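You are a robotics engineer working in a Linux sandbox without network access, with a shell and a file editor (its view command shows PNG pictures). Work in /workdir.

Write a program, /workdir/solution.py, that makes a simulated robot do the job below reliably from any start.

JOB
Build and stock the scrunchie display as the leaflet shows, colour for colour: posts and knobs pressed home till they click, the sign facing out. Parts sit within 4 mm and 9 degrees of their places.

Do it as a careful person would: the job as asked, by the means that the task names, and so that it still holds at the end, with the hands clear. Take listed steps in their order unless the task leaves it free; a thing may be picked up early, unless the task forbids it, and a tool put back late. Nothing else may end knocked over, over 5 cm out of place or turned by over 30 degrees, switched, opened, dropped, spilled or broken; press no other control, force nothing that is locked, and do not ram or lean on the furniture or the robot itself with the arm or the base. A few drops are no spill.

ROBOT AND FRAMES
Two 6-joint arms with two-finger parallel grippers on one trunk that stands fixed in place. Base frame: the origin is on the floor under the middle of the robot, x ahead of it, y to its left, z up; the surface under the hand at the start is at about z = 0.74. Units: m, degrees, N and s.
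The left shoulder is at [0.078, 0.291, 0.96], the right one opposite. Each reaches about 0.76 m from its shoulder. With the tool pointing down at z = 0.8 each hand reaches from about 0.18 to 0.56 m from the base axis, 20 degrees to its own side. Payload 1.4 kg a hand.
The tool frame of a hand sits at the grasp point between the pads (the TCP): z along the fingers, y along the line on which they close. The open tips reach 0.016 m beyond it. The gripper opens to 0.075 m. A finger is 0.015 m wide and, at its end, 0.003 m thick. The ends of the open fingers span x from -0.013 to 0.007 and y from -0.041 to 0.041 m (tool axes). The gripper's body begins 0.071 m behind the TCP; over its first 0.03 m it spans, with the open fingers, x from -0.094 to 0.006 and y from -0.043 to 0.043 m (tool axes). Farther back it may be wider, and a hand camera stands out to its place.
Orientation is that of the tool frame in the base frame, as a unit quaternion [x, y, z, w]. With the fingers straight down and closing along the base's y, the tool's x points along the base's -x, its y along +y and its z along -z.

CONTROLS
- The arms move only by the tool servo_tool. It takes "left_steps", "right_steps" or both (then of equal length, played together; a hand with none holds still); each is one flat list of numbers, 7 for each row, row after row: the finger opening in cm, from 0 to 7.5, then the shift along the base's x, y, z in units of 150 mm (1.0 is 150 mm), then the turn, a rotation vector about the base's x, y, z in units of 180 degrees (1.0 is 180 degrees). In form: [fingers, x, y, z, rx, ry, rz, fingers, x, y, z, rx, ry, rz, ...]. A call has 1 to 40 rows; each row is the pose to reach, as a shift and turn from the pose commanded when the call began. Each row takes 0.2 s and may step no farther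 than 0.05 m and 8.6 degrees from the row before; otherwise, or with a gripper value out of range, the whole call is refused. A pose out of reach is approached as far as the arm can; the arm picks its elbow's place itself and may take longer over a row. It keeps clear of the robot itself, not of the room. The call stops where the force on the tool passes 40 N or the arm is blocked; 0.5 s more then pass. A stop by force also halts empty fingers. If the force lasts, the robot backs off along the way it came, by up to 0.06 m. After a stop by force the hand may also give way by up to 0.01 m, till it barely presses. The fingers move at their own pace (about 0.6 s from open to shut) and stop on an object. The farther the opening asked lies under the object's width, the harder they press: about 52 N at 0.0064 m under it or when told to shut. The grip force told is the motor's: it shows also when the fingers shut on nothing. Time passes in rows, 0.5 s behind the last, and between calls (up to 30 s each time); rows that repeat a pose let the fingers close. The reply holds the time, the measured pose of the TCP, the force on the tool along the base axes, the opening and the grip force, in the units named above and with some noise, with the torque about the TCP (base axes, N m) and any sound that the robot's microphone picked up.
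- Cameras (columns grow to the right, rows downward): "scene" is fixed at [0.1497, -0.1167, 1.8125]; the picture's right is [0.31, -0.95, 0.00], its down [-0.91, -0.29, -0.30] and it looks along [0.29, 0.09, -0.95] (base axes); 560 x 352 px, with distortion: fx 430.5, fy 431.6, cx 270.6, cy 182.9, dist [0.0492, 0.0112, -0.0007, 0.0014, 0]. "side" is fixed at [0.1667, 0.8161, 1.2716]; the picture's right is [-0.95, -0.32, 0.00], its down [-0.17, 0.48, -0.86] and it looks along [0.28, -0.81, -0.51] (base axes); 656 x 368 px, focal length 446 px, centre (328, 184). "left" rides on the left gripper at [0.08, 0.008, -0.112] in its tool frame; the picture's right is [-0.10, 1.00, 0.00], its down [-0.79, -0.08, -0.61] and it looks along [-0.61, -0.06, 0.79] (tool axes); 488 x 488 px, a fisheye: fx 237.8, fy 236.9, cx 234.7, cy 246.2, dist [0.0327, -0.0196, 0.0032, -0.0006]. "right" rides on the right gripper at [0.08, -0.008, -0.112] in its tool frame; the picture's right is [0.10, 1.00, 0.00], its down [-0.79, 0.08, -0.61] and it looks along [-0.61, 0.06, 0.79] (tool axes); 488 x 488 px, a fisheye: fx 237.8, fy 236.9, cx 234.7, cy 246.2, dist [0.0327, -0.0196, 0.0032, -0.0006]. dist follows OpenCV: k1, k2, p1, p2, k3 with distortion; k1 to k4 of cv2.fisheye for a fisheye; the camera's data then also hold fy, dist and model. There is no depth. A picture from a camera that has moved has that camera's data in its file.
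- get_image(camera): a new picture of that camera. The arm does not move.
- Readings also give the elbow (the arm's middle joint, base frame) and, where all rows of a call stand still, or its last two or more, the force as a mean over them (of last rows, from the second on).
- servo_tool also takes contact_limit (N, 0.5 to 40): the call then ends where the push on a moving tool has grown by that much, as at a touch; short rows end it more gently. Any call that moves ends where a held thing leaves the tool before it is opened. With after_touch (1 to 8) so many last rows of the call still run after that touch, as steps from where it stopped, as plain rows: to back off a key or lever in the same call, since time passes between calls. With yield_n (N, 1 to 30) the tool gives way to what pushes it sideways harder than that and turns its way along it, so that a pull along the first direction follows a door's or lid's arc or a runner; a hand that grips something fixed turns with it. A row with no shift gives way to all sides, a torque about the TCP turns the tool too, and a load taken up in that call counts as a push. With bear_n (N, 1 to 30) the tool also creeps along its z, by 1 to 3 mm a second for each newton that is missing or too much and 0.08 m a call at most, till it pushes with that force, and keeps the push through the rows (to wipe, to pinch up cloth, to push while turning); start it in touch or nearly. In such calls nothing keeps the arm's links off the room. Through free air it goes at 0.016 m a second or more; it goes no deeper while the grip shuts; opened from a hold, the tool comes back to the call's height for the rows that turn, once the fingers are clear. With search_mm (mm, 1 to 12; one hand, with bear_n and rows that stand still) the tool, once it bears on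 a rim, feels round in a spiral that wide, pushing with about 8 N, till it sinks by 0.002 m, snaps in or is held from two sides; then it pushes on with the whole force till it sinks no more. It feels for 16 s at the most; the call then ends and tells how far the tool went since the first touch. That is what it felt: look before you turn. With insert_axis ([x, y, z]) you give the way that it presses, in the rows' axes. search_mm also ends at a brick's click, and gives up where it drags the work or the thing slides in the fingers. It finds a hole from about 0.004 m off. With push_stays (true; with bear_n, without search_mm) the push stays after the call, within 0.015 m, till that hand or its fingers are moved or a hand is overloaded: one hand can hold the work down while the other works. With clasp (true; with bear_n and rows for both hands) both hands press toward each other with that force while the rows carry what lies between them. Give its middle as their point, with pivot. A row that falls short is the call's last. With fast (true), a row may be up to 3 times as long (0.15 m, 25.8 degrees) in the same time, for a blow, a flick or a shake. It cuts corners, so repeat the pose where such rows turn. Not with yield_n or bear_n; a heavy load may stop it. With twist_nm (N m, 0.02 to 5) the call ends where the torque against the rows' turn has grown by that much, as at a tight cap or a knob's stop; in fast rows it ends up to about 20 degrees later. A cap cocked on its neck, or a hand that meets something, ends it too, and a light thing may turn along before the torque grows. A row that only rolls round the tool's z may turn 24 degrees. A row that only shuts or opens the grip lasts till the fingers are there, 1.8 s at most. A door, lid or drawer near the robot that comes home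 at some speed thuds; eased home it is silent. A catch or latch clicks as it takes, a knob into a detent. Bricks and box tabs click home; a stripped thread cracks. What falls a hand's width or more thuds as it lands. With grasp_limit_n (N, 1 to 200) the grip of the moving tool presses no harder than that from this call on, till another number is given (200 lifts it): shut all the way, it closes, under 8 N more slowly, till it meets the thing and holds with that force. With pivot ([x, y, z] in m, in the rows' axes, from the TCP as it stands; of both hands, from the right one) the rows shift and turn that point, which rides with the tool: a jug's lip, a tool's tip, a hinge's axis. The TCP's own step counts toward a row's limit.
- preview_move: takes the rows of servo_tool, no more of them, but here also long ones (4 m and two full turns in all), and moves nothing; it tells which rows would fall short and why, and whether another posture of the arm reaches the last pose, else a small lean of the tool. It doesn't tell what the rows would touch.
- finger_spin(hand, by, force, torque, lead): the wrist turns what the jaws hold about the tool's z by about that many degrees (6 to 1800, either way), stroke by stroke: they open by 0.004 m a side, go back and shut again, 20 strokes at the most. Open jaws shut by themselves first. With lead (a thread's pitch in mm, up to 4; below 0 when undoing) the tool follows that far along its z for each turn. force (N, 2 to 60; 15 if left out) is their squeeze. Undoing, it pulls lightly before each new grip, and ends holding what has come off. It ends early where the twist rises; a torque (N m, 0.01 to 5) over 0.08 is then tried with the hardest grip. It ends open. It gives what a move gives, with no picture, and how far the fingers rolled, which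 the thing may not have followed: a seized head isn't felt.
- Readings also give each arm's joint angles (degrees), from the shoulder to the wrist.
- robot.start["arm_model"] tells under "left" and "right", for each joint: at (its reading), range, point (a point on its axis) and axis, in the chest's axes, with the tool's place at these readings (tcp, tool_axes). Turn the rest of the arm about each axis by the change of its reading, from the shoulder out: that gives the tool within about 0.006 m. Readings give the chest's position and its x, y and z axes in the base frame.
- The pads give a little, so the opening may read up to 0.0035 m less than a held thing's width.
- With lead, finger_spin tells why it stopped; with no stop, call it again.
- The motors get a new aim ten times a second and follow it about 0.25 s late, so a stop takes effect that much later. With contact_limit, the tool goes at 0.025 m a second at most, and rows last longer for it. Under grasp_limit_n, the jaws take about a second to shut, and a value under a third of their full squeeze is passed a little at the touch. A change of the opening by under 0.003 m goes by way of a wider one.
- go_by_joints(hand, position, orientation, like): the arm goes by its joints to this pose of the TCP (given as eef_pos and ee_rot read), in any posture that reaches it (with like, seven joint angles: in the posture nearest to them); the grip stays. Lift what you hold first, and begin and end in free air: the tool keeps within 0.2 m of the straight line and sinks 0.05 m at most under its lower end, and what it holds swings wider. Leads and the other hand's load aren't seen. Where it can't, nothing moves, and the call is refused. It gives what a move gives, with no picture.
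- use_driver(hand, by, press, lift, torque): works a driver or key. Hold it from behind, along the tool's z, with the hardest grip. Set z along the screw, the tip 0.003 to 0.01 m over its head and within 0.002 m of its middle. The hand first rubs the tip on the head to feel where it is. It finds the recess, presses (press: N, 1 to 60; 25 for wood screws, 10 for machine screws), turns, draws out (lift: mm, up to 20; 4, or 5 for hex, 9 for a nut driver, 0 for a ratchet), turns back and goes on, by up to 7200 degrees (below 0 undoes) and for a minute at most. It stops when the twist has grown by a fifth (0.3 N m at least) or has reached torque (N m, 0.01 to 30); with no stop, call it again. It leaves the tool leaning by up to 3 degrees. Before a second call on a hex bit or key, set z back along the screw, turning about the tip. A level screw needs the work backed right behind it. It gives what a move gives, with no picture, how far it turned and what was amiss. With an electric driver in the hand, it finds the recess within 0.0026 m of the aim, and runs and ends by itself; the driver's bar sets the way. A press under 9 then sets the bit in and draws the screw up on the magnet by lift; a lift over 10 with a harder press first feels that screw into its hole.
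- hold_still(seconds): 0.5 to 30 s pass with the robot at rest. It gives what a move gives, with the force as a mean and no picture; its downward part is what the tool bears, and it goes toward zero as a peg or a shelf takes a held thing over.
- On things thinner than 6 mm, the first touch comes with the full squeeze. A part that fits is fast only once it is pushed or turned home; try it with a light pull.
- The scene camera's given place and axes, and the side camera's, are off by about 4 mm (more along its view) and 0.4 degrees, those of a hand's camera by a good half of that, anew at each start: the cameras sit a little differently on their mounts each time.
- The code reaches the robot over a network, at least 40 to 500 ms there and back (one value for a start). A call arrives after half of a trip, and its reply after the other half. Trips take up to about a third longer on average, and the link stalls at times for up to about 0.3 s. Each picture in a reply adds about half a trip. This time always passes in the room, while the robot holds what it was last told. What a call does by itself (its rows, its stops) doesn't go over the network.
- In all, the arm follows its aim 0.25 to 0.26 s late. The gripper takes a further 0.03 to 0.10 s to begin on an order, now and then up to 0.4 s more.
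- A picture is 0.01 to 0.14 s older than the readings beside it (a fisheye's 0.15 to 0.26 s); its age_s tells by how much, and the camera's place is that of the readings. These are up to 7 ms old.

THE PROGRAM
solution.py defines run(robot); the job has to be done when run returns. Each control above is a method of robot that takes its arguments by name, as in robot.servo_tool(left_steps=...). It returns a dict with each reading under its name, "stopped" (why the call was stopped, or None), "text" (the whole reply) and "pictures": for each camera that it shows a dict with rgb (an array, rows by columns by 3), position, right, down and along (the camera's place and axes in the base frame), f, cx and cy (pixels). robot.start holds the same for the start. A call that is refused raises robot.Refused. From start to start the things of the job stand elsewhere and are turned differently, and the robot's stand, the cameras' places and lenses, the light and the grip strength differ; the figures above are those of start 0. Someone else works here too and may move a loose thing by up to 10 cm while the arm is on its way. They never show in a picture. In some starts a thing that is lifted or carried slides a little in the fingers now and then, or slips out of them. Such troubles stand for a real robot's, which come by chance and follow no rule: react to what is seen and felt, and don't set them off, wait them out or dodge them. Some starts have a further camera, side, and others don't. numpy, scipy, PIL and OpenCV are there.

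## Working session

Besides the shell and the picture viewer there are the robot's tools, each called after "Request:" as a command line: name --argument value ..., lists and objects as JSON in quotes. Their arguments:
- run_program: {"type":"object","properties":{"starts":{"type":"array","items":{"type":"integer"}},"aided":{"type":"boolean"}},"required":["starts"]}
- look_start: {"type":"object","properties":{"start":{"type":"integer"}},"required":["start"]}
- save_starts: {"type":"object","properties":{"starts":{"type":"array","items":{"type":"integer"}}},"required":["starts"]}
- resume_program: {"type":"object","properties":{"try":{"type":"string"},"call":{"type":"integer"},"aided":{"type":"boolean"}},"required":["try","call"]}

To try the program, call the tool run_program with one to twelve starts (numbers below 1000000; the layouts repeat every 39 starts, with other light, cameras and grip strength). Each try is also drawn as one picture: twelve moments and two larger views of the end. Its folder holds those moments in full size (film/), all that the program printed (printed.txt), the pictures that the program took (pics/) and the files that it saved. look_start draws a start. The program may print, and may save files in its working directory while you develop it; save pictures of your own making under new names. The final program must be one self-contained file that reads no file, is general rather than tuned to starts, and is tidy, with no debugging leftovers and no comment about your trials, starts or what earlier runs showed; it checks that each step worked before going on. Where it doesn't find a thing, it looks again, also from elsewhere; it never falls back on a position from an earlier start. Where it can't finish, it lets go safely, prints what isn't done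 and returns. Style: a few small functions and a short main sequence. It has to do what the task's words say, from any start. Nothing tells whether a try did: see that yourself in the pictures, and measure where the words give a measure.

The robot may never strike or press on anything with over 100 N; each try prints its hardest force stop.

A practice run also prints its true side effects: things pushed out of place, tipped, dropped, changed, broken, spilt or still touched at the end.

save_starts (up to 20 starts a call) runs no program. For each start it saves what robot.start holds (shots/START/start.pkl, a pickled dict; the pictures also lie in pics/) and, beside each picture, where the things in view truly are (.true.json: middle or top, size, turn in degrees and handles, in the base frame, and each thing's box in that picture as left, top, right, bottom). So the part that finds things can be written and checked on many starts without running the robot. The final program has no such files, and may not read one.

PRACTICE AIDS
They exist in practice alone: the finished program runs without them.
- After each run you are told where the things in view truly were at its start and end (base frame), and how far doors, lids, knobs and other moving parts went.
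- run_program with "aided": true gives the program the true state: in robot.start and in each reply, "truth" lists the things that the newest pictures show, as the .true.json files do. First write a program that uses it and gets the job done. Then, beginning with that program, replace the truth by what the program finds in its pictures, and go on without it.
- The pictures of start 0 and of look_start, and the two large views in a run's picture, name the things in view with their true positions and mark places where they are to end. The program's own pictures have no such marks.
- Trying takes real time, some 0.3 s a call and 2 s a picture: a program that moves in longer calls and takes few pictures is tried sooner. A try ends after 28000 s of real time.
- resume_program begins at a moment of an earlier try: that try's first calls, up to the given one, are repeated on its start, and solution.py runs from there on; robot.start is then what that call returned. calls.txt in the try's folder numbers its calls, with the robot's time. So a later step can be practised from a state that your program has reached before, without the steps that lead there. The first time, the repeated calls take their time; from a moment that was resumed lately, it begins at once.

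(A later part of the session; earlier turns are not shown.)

View /workdir/tmp/m0.png

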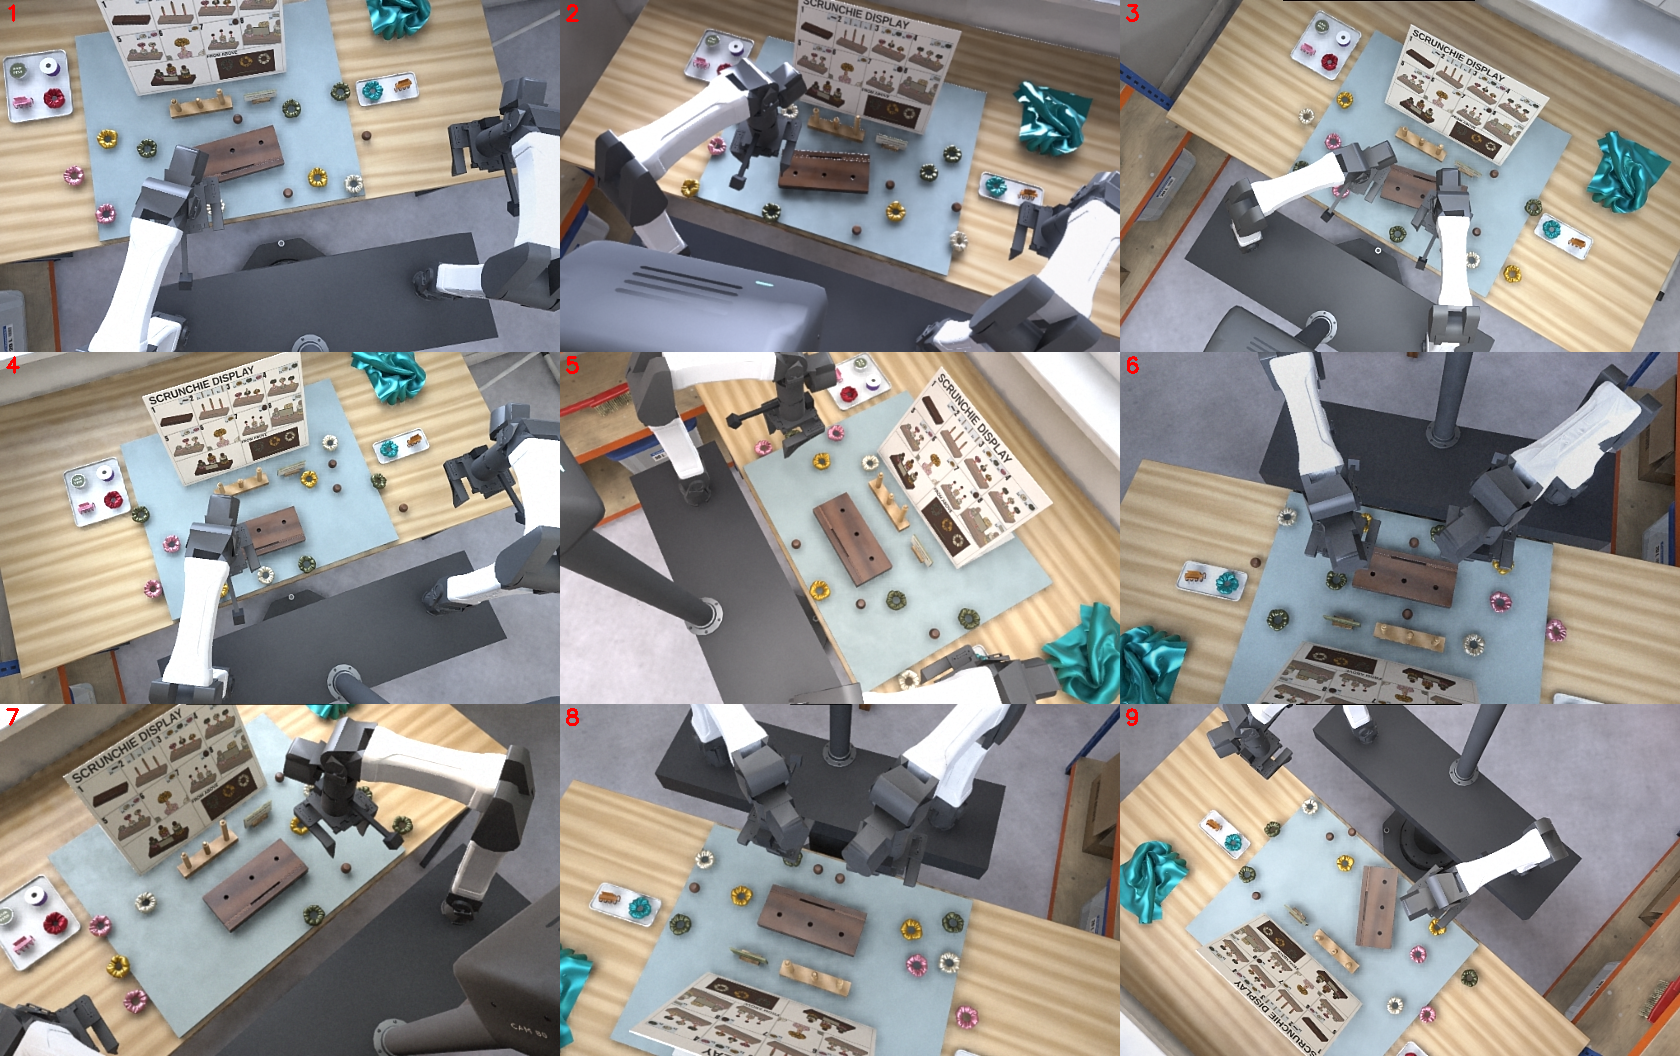

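View /workdir/tmp/m1.png

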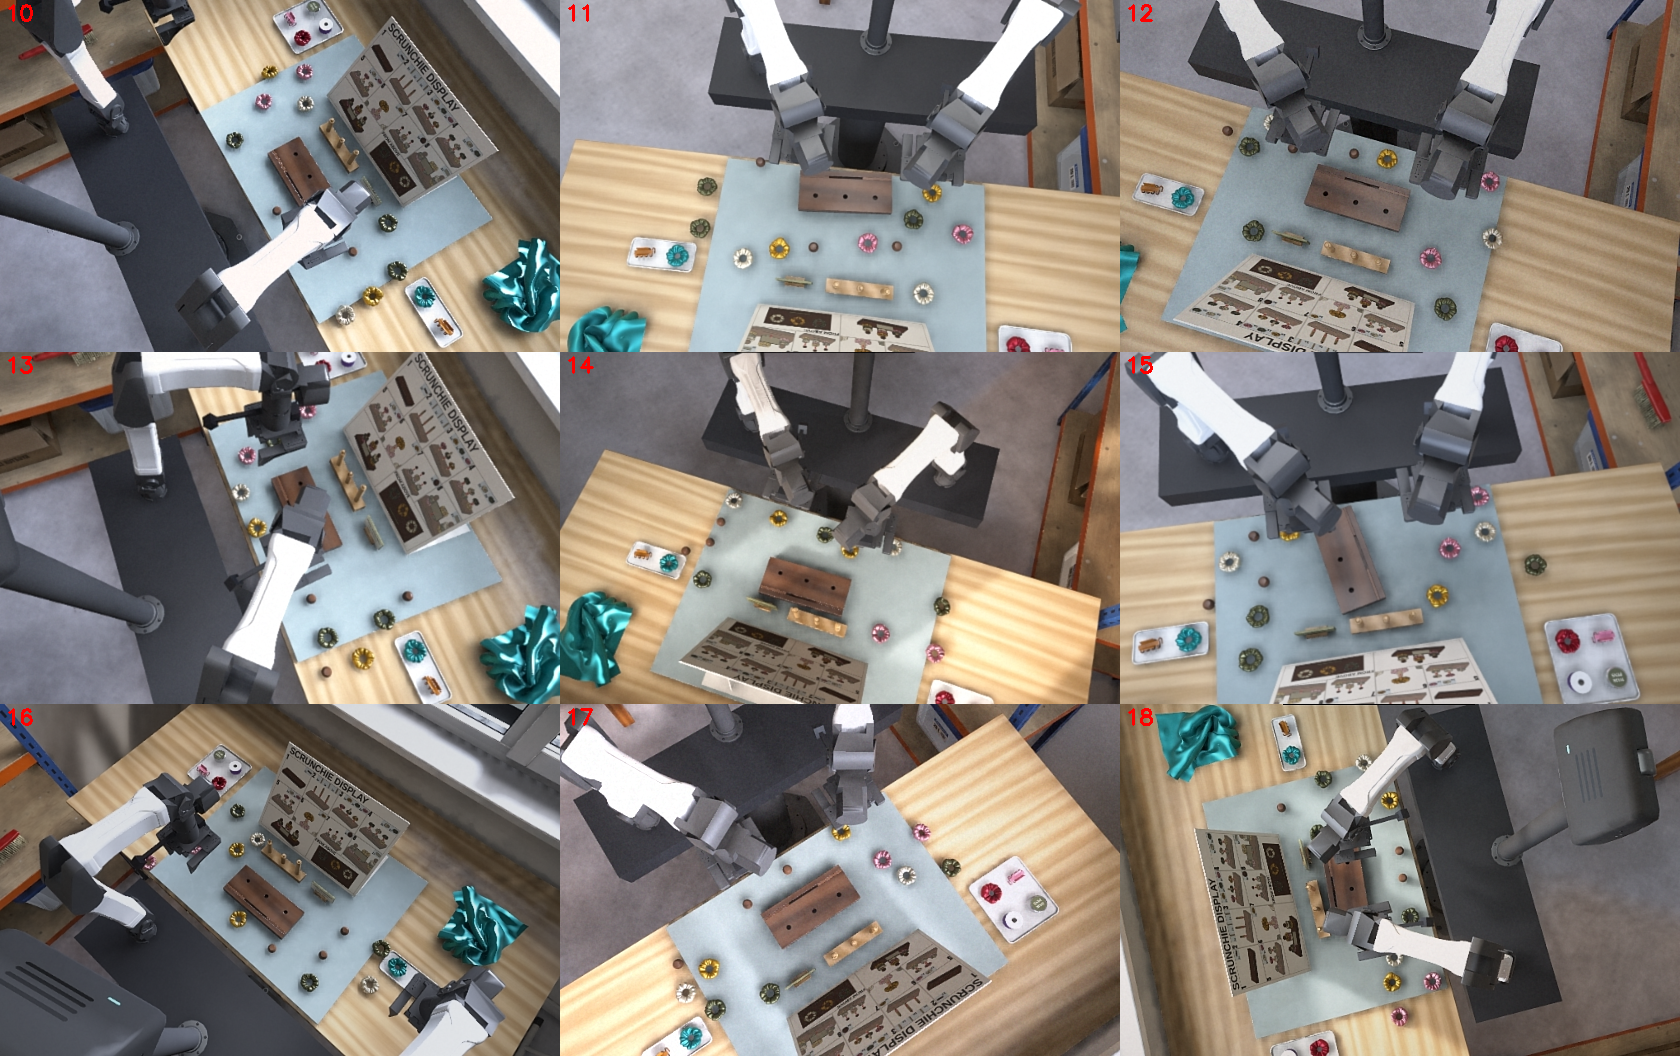

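View /workdir/tmp/m2.png

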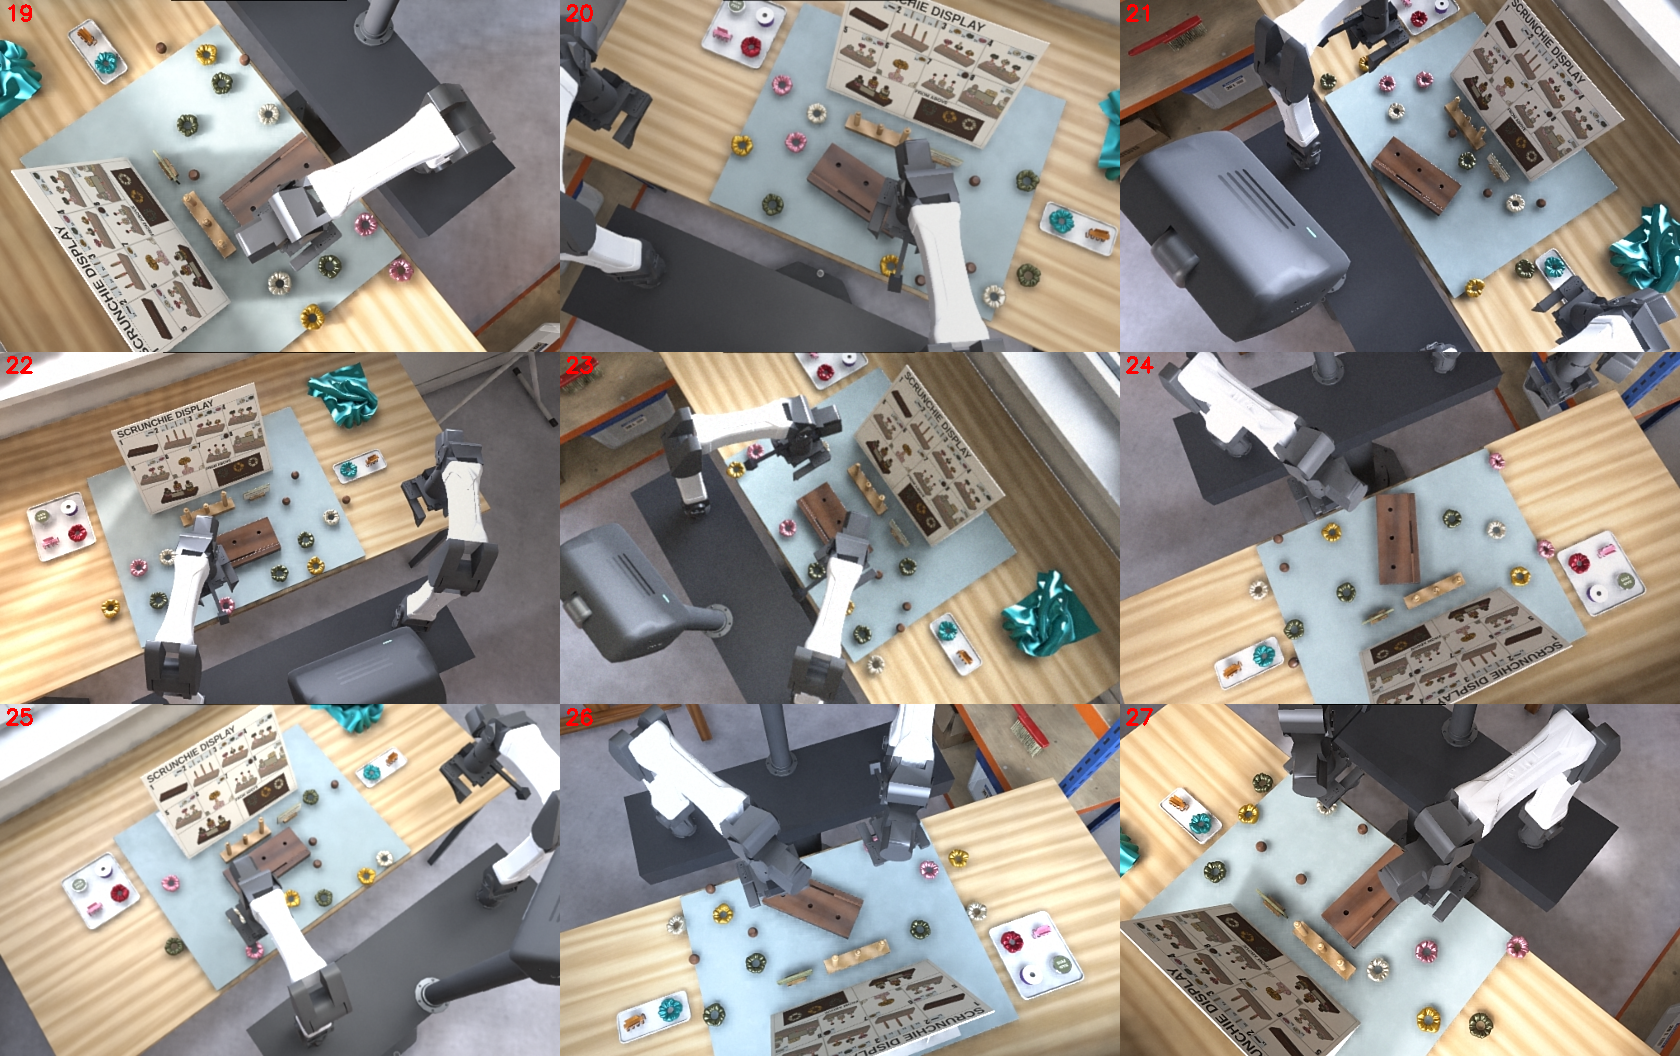

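View /workdir/tmp/m3.png

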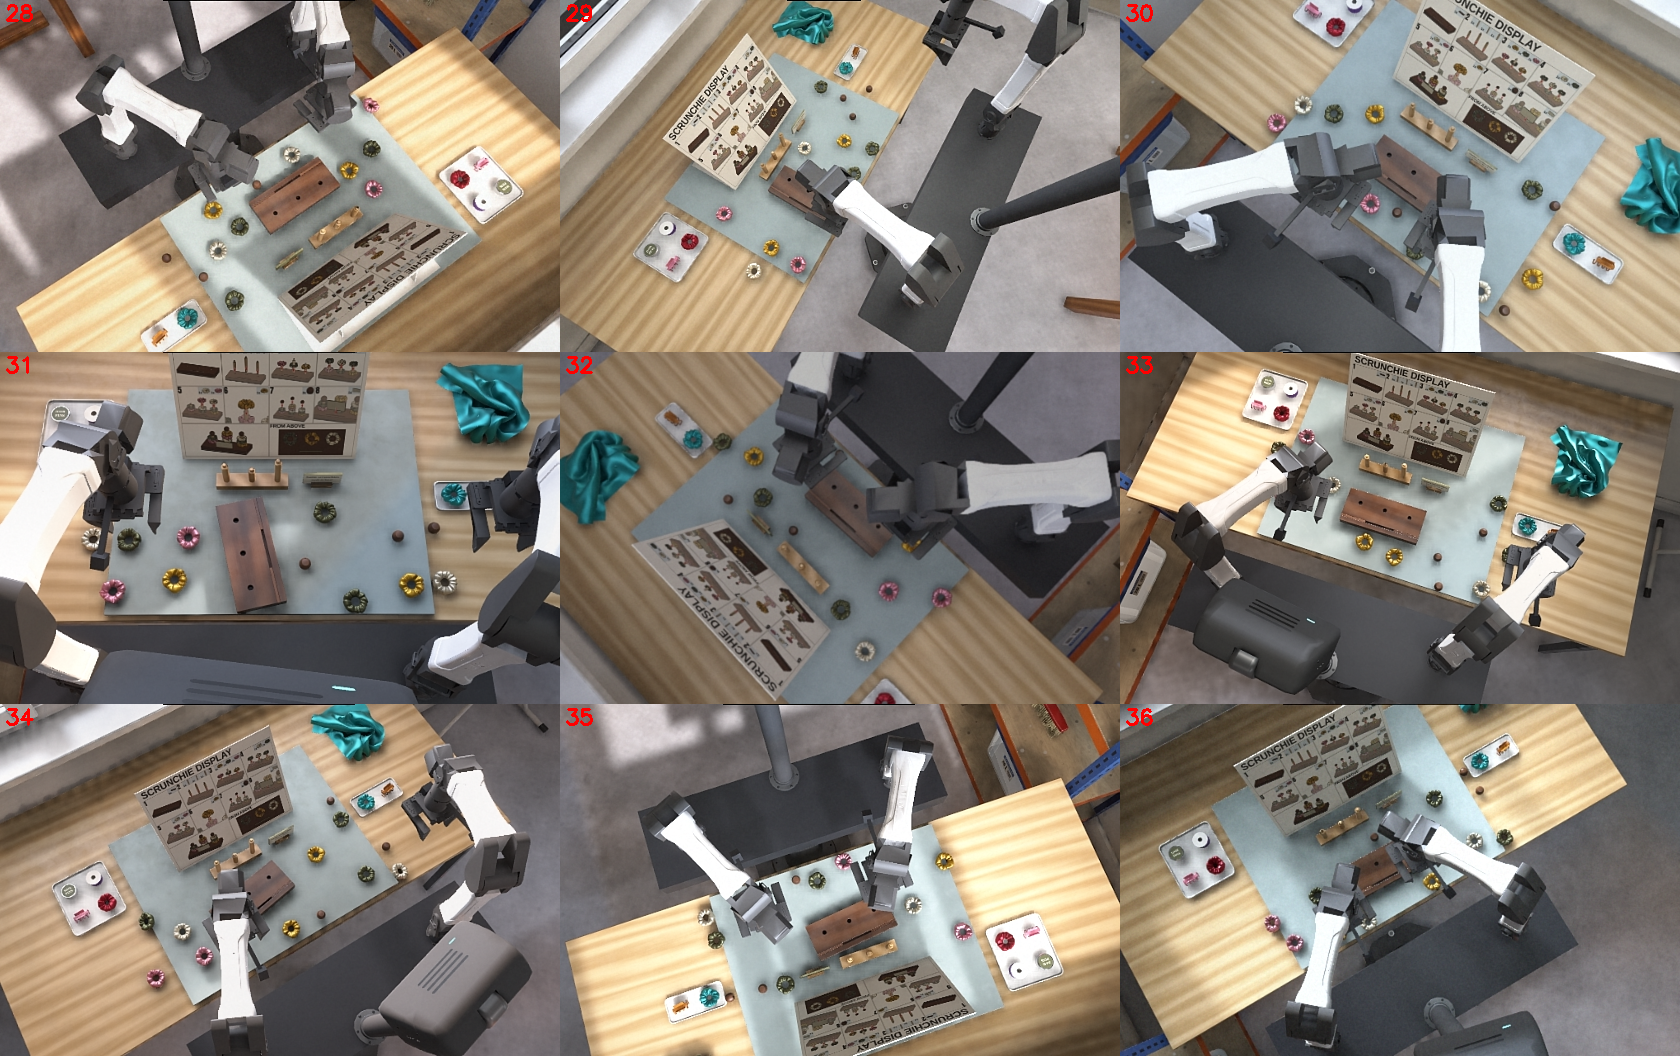

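```bash
cd /workdir; python3 - <<'E'
import json,glob,pickle,numpy as np
np.set_printoptions(precision=2,suppress=True)
for s in range(40):
    T={}
    for f in glob.glob(f'/workdir/shots/{s}/pics/*.true.json'):
        for t in json.load(open(f))['things']:
            T[(t['name'],tuple(t['centre']))]=t
    g=lambda n:[t for k,t in T.items() if k[0]==n]
    d=pickle.load(open(f'shots/{s}/start.pkl','rb'))
    p=g('display plinth')[0]; sg=g('name sign')[0]
    print(s,'pl',p['centre'],p['yaw'],'sign',sg['centre'][:2],sg['yaw'],'S/M/T',[g(n+' post')[0]['centre'][:2] for n in('short','medium','tall')],'side' in d['pictures'],'L',np.array(d['left_eef_pos']),'R',np.array(d['right_eef_pos']),d['pictures']['scene']['rgb'].shape[:2],d['pictures']['left']['rgb'].shape[:2],round(d['pictures']['left']['f']))
E
```

```text
0 pl [0.35, 0.074, 0.766] 10.0 sign [0.517, -0.095] -90.0 S/M/T [[0.517, 0.07], [0.517, 0.13], [0.517, 0.01]] True L [0.3  0.16 0.98] R [ 0.31 -0.14  0.98] (352, 560) (488, 488) 238
1 pl [0.462, 0.103, 0.766] -84.0 sign [0.617, 0.005] -90.0 S/M/T [[0.617, 0.17], [0.617, 0.23], [0.617, 0.11]] True L [0.27 0.2  1.02] R [ 0.3  -0.41  0.98] (352, 560) (488, 488) 238
2 pl [0.427, 0.06, 0.766] 104.0 sign [0.567, -0.095] -90.0 S/M/T [[0.567, 0.07], [0.567, 0.13], [0.567, 0.01]] True L [0.3  0.15 1.01] R [ 0.28 -0.43  0.98] (352, 560) (488, 488) 238
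3 pl [0.438, -0.062, 0.766] 102.0 sign [0.567, -0.145] -90.0 S/M/T [[0.567, 0.02], [0.567, 0.08], [0.567, -0.04]] True L [0.32 0.1  0.98] R [ 0.31 -0.12  0.98] (352, 560) (488, 488) 238
4 pl [0.401, 0.073, 0.766] -91.0 sign [0.57, -0.087] -90.0 S/M/T [[0.569, 0.078], [0.568, 0.138], [0.569, 0.018]] True L [0.28 0.18 1.02] R [ 0.27 -0.44  0.98] (352, 560) (488, 488) 238
5 pl [0.372, 0.03, 0.766] -90.0 sign [0.517, -0.095] -90.0 S/M/T [[0.517, 0.07], [0.517, 0.13], [0.517, 0.01]] True L [0.29 0.27 0.98] R [ 0.3  -0.39  0.98] (352, 560) (488, 488) 238
6 pl [0.322, -0.02, 0.766] -90.0 sign [0.467, -0.145] -90.0 S/M/T [[0.467, 0.02], [0.467, 0.08], [0.467, -0.04]] True L [0.25 0.1  1.02] R [ 0.3  -0.15  0.98] (352, 560) (488, 488) 238
7 pl [0.422, -0.02, 0.766] -90.0 sign [0.567, -0.145] -90.0 S/M/T [[0.567, 0.02], [0.567, 0.08], [0.567, -0.04]] True L [0.27 0.44 0.98] R [ 0.29 -0.16  1.01] (352, 560) (488, 488) 238
8 pl [0.383, 0.068, 0.766] -90.0 sign [0.517, -0.045] -90.0 S/M/T [[0.517, 0.12], [0.517, 0.18], [0.517, 0.06]] True L [0.27 0.2  1.03] R [ 0.27 -0.03  0.98] (352, 560) (488, 488) 238
9 pl [0.43, 0.074, 0.766] 36.0 sign [0.617, -0.095] -90.0 S/M/T [[0.617, 0.07], [0.617, 0.13], [0.617, 0.01]] True L [0.28 0.19 1.03] R [ 0.3  -0.41  0.98] (352, 560) (488, 488) 238
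10 pl [0.465, -0.071, 0.766] -89.0 sign [0.611, -0.194] -89.0 S/M/T [[0.609, -0.029], [0.608, 0.031], [0.61, -0.089]] True L [0.29 0.43 0.98] R [ 0.32 -0.23  0.98] (352, 560) (488, 488) 238
11 pl [0.369, -0.04, 0.766] -86.0 sign [0.617, -0.145] -90.0 S/M/T [[0.617, 0.02], [0.617, 0.08], [0.617, -0.04]] True L [0.31 0.12 0.98] R [ 0.3  -0.14  0.98] (352, 560) (488, 488) 238
12 pl [0.363, 0.075, 0.766] -90.0 sign [0.507, -0.051] -90.0 S/M/T [[0.509, 0.114], [0.509, 0.174], [0.508, 0.054]] True L [0.29 0.26 1.03] R [ 0.27 -0.04  0.98] (352, 560) (488, 488) 238
13 pl [0.422, 0.13, 0.766] -90.0 sign [0.567, 0.005] -90.0 S/M/T [[0.567, 0.17], [0.567, 0.23], [0.567, 0.11]] True L [0.32 0.23 1.01] R [ 0.27 -0.05  0.98] (352, 560) (488, 488) 238
14 pl [0.48, 0.004, 0.766] 92.0 sign [0.567, -0.095] -90.0 S/M/T [[0.567, 0.07], [0.567, 0.13], [0.567, 0.01]] True L [0.31 0.13 0.98] R [ 0.26 -0.08  0.98] (352, 560) (488, 488) 238
15 pl [0.347, -0.022, 0.766] -167.0 sign [0.511, -0.112] -90.0 S/M/T [[0.51, 0.053], [0.51, 0.113], [0.511, -0.007]] True L [0.29 0.17 1.03] R [ 0.26 -0.08  0.98] (352, 560) (488, 488) 238
16 pl [0.372, 0.13, 0.766] -90.0 sign [0.517, 0.005] -90.0 S/M/T [[0.517, 0.17], [0.517, 0.23], [0.517, 0.11]] True L [0.25 0.3  1.01] R [ 0.31 -0.36  0.97] (352, 560) (488, 488) 238
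17 pl [0.472, -0.07, 0.766] -90.0 sign [0.617, -0.195] -90.0 S/M/T [[0.617, -0.03], [0.617, 0.03], [0.617, -0.09]] True L [0.31 0.12 0.98] R [ 0.3  -0.15  1.01] (352, 560) (488, 488) 238
18 pl [0.421, -0.014, 0.766] 85.0 sign [0.517, -0.145] -90.0 S/M/T [[0.517, 0.02], [0.517, 0.08], [0.517, -0.04]] True L [0.31 0.12 0.98] R [ 0.32 -0.11  0.98] (352, 560) (488, 488) 238
19 pl [0.336, 0.136, 0.766] 2.0 sign [0.517, -0.045] -90.0 S/M/T [[0.517, 0.12], [0.517, 0.18], [0.517, 0.06]] True L [0.34 0.26 0.98] R [ 0.3  -0.39  0.98] (352, 560) (488, 488) 238
20 pl [0.418, -0.045, 0.766] -102.0 sign [0.567, -0.195] -90.0 S/M/T [[0.567, -0.03], [0.567, 0.03], [0.567, -0.09]] True L [0.28 0.44 1.01] R [ 0.3  -0.14  0.98] (352, 560) (488, 488) 238
21 pl [0.303, 0.117, 0.766] -70.0 sign [0.517, 0.005] -90.0 S/M/T [[0.517, 0.17], [0.517, 0.23], [0.517, 0.11]] True L [0.3  0.38 1.03] R [ 0.31 -0.36  0.97] (352, 560) (488, 488) 238
22 pl [0.472, 0.03, 0.766] -90.0 sign [0.617, -0.095] -90.0 S/M/T [[0.617, 0.07], [0.617, 0.13], [0.617, 0.01]] True L [0.31 0.13 0.98] R [ 0.27 -0.45  1.01] (352, 560) (488, 488) 238
23 pl [0.369, 0.071, 0.766] -88.0 sign [0.518, -0.05] -88.0 S/M/T [[0.513, 0.115], [0.511, 0.175], [0.515, 0.055]] True L [0.32 0.23 0.98] R [ 0.26 -0.07  0.98] (352, 560) (488, 488) 238
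24 pl [0.446, -0.011, 0.766] 159.0 sign [0.617, -0.145] -90.0 S/M/T [[0.617, 0.02], [0.617, 0.08], [0.617, -0.04]] True L [0.26 0.46 0.98] R [ 0.31 -0.14  1.01] (352, 560) (488, 488) 238
25 pl [0.524, 0.107, 0.766] -89.0 sign [0.617, -0.045] -90.0 S/M/T [[0.617, 0.12], [0.617, 0.18], [0.617, 0.06]] True L [0.3  0.26 0.98] R [ 0.3  -0.4   0.98] (352, 560) (488, 488) 238
26 pl [0.341, -0.041, 0.766] -132.0 sign [0.517, -0.145] -90.0 S/M/T [[0.517, 0.02], [0.517, 0.08], [0.517, -0.04]] True L [0.3  0.14 0.98] R [ 0.31 -0.12  0.98] (352, 560) (488, 488) 238
27 pl [0.386, 0.106, 0.766] 178.0 sign [0.564, -0.059] -89.0 S/M/T [[0.562, 0.106], [0.561, 0.166], [0.562, 0.046]] True L [0.32 0.23 1.  ] R [ 0.27 -0.06  0.98] (352, 560) (488, 488) 238
28 pl [0.422, 0.03, 0.766] -90.0 sign [0.567, -0.095] -90.0 S/M/T [[0.567, 0.07], [0.567, 0.13], [0.567, 0.01]] True L [0.29 0.16 0.98] R [ 0.3  -0.14  0.98] (352, 560) (488, 488) 238
29 pl [0.497, 0.184, 0.766] 179.0 sign [0.667, -0.045] -90.0 S/M/T [[0.667, 0.12], [0.667, 0.18], [0.667, 0.06]] True L [0.32 0.23 0.98] R [ 0.29 -0.42  0.98] (352, 560) (488, 488) 238
30 pl [0.472, 0.03, 0.766] -90.0 sign [0.617, -0.095] -90.0 S/M/T [[0.617, 0.07], [0.617, 0.13], [0.617, 0.01]] True L [0.25 0.1  1.03] R [ 0.31 -0.12  0.98] (352, 560) (488, 488) 238
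31 pl [0.336, 0.023, 0.766] 13.0 sign [0.517, -0.145] -90.0 S/M/T [[0.517, 0.02], [0.517, 0.08], [0.517, -0.04]] True L [0.32 0.23 0.98] R [ 0.28 -0.43  0.98] (352, 560) (488, 488) 238
32 pl [0.317, -0.044, 0.766] 93.0 sign [0.517, -0.195] -90.0 S/M/T [[0.517, -0.03], [0.517, 0.03], [0.517, -0.09]] True L [0.26 0.08 1.03] R [ 0.29 -0.16  0.98] (352, 560) (488, 488) 238
33 pl [0.422, -0.02, 0.766] -90.0 sign [0.567, -0.145] -90.0 S/M/T [[0.567, 0.02], [0.567, 0.08], [0.567, -0.04]] True L [0.29 0.16 0.98] R [ 0.27 -0.45  0.98] (352, 560) (488, 488) 238
34 pl [0.438, 0.079, 0.766] -80.0 sign [0.57, -0.103] -90.0 S/M/T [[0.57, 0.062], [0.57, 0.122], [0.57, 0.002]] True L [0.28 0.19 1.02] R [ 0.29 -0.41  0.98] (352, 560) (488, 488) 238
35 pl [0.425, 0.049, 0.766] 96.0 sign [0.517, -0.095] -90.0 S/M/T [[0.517, 0.07], [0.517, 0.13], [0.517, 0.01]] True L [0.31 0.13 1.01] R [ 0.29 -0.16  0.98] (352, 560) (488, 488) 238
36 pl [0.398, -0.063, 0.766] -92.0 sign [0.567, -0.195] -90.0 S/M/T [[0.567, -0.03], [0.567, 0.03], [0.567, -0.09]] True L [0.26 0.07 0.98] R [ 0.3  -0.14  0.98] (352, 560) (488, 488) 238
37 pl [0.472, 0.03, 0.766] -90.0 sign [0.617, -0.095] -90.0 S/M/T [[0.617, 0.07], [0.617, 0.13], [0.617, 0.01]] True L [0.31 0.12 0.98] R [ 0.27 -0.45  0.98] (352, 560) (488, 488) 238
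38 pl [0.393, 0.003, 0.766] 65.0 sign [0.521, -0.098] -89.0 S/M/T [[0.518, 0.067], [0.517, 0.127], [0.519, 0.007]] True L [0.29 0.16 1.02] R [ 0.29 -0.42  0.98] (352, 560) (488, 488) 238
39 pl [0.35, 0.074, 0.766] 10.0 sign [0.517, -0.095] -90.0 S/M/T [[0.517, 0.07], [0.517, 0.13], [0.517, 0.01]] True L [0.31 0.11 0.98] R [ 0.26 -0.09  1.  ] (352, 560) (488, 488) 238
```

Request:
look_start --start 28

```text
time: 0.0
left_eef_pos: [0.2921, 0.161, 0.9789]
left_ee_rot: [0.0, 1.0, -0.004, -0.002]
left_ft_force: [0.8, -0.7, -0.1]
left_torque: [-0.02, 0.02, -0.02]
left_width: 0.075
left_finger_force: 0.0
left_joint angles: [26.5, 8.0, 0.0, 96.3, 75.7, 89.5, 26.5]
left_elbow: [0.1109, 0.275, 1.2211]
right_eef_pos: [0.3003, -0.1436, 0.9782]
right_ee_rot: [-0.001, 1.0, 0.001, -0.004]
right_ft_force: [-0.1, 0.7, 0.5]
right_torque: [-0.02, 0.01, 0.02]
right_width: 0.075
right_finger_force: 0.1
right_joint angles: [28.7, 11.8, 0.0, 92.1, 76.5, 89.7, 28.6]
right_elbow: [0.1249, -0.2651, 1.2181]
chest position: [-0.0, -0.0001, 0.9599]
chest axes: [[1.0, -0.0002, 0.0], [0.0002, 1.0, 0.0], [0.0, 0.0, 1.0]]
pictures: runs/003_start28/pics/000_scene.png, runs/003_start28/pics/000_right.png, runs/003_start28/pics/000_left.png, runs/003_start28/pics/000_side.png
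```

```bash
cd /workdir; python3 -c "
import cv2,numpy as np
ims=[cv2.imread(f'shots/28/pics/000_{c}.png') for c in ('left','right')]
cv2.imwrite('tmp/a.png',cv2.resize(np.hstack(ims),None,fx=1.9,fy=1.9,interpolation=cv2.INTER_CUBIC))
"
```

```text
(no output)
```

View /workdir/tmp/a.png

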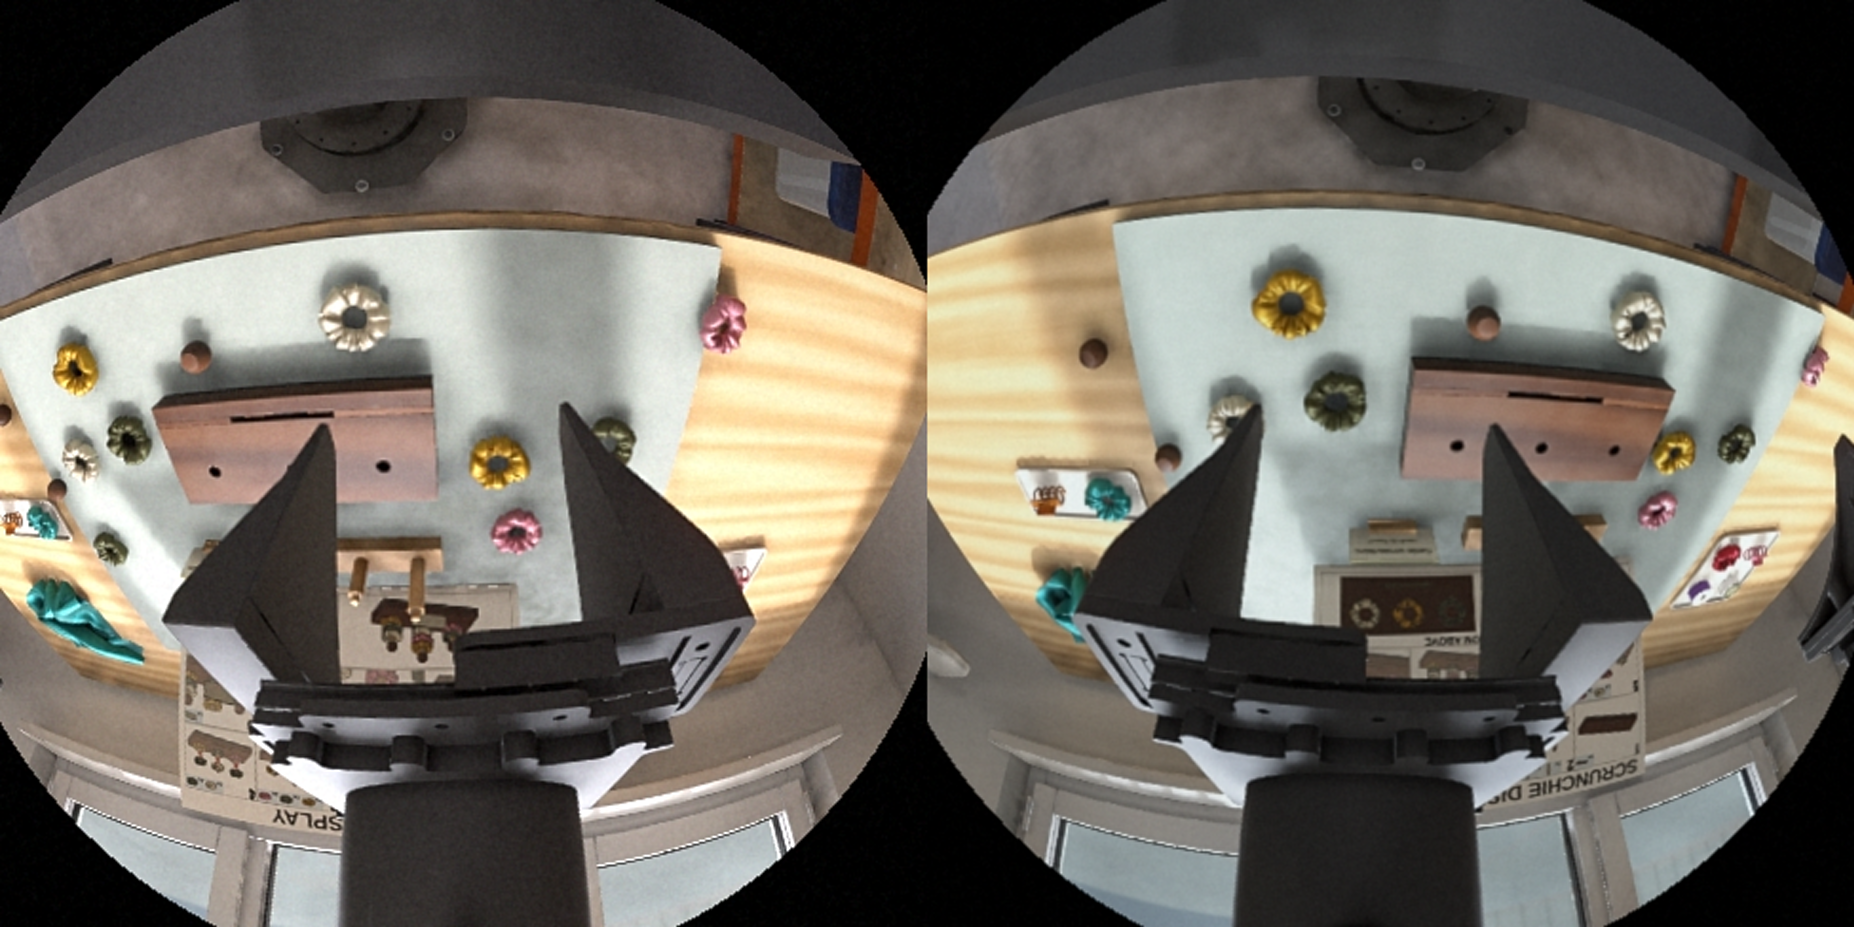

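```bash
cd /workdir; python3 -c "
import cv2,numpy as np
im=cv2.imread('runs/003_start28/pics/000_side.png')
cv2.imwrite('tmp/a.png',cv2.resize(im,None,fx=2.2,fy=2.2,interpolation=cv2.INTER_CUBIC))
"; ls -R runs | head -30
```

```text
runs:
003_start28

runs/003_start28:
pics

runs/003_start28/pics:
000_left.json
000_left.png
000_right.json
000_right.png
000_scene.json
000_scene.png
000_side.json
000_side.png
```

View /workdir/tmp/a.png

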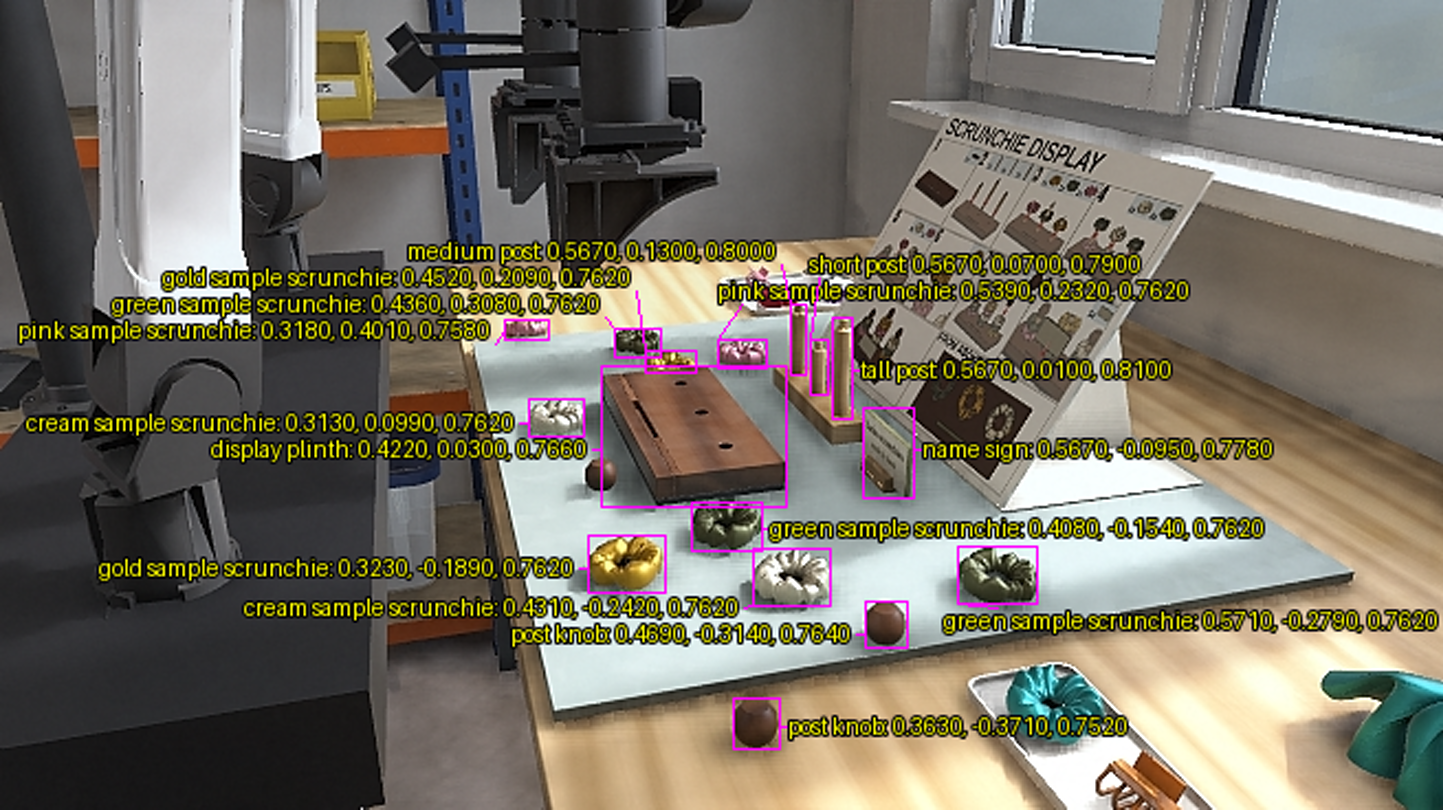

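```bash
mkdir -p /workdir/dev; cd /workdir; cat > dev/geo.py <<'E'
import numpy as np, cv2, json, glob, pickle
from scipy.spatial.transform import Rotation as Rot
np.set_printoptions(precision=4,suppress=True,linewidth=170)
def camR(p): return np.array([p['right'],p['down'],p['along']],float).T
def proj_cam(p,X):
    X=np.asarray(X,float); x,y,z=X[...,0],X[...,1],X[...,2]
    fy=p.get('fy',p['f']); d=p.get('dist')
    if p.get('model')=='fisheye':
        r=np.hypot(x,y)+1e-12; t=np.arctan2(r,z); t2=t*t
        s=t*(1+t2*(d[0]+t2*(d[1]+t2*(d[2]+t2*d[3]))))/r
        u,v=x*s,y*s
    else:
        u,v=x/z,y/z
        if d is not None:
            r2=u*u+v*v; k=1+r2*(d[0]+r2*(d[1]+r2*d[4]))
            u,v=u*k+2*d[2]*u*v+d[3]*(r2+2*u*u), v*k+d[2]*(r2+2*v*v)+2*d[3]*u*v
    return np.stack([p['f']*u+p['cx'],fy*v+p['cy']],-1)
def proj(p,X): return proj_cam(p,(np.asarray(X,float)-p['position'])@camR(p))
def truth(s):
    T={}
    for f in glob.glob(f'/workdir/shots/{s}/pics/*.true.json'):
        for t in json.load(open(f))['things']: T[(t['name'],tuple(t['centre']))]=t
    return list(T.values())
def start(s): return pickle.load(open(f'/workdir/shots/{s}/start.pkl','rb'))
def warp(p,o,ex,ey,w,h):
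    g=np.asarray(o)+np.arange(w)[None,:,None]*np.asarray(ex)+np.arange(h)[:,None,None]*np.asarray(ey)
    uv=proj(p,g).astype(np.float32)
    return cv2.remap(p['rgb'],uv[...,0],uv[...,1],cv2.INTER_CUBIC)
def save(n,im): cv2.imwrite('/workdir/tmp/'+n+'.png',np.ascontiguousarray(im[...,::-1]) if im.ndim==3 else im)
def loadpic(f):
    p=json.load(open(f[:-4]+'.json'))
    for k in('position','right','down','along'): p[k]=np.array(p[k])
    p['rgb']=cv2.imread(f)[...,::-1].copy(); return p
def grid(ims,n):
    ims=list(ims)
    while len(ims)%n: ims.append(np.zeros_like(ims[0]))
    return np.vstack([np.hstack(ims[i:i+n]) for i in range(0,len(ims),n)])
E
cat > dev/leaf.py <<'E'
from geo import *
ims=[]
for s in range(39):
    d=start(s); T=truth(s); sp=[t for t in T if t['name']=='short post'][0]['centre']
    a=np.radians(30); up=np.array([np.sin(a),0,np.cos(a)])
    o=np.array([sp[0]+0.06,sp[1]-0.04+0.22,0.755])+up*0.34
    im=warp(d['pictures']['scene'],o,np.array([0,-1,0])*0.001,-up*0.001,440,370)
    im=np.clip(im*(200/np.percentile(im[100:300,100:300],80)),0,255).astype(np.uint8)
    cv2.putText(im,str(s),(5,20),0,0.7,(255,0,0),2); ims.append(im)
for k in range(4): save(f'm{k}',grid(ims[k*12:k*12+12],4))
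E
cd dev; python3 leaf.py
```

```text
(no output)
```

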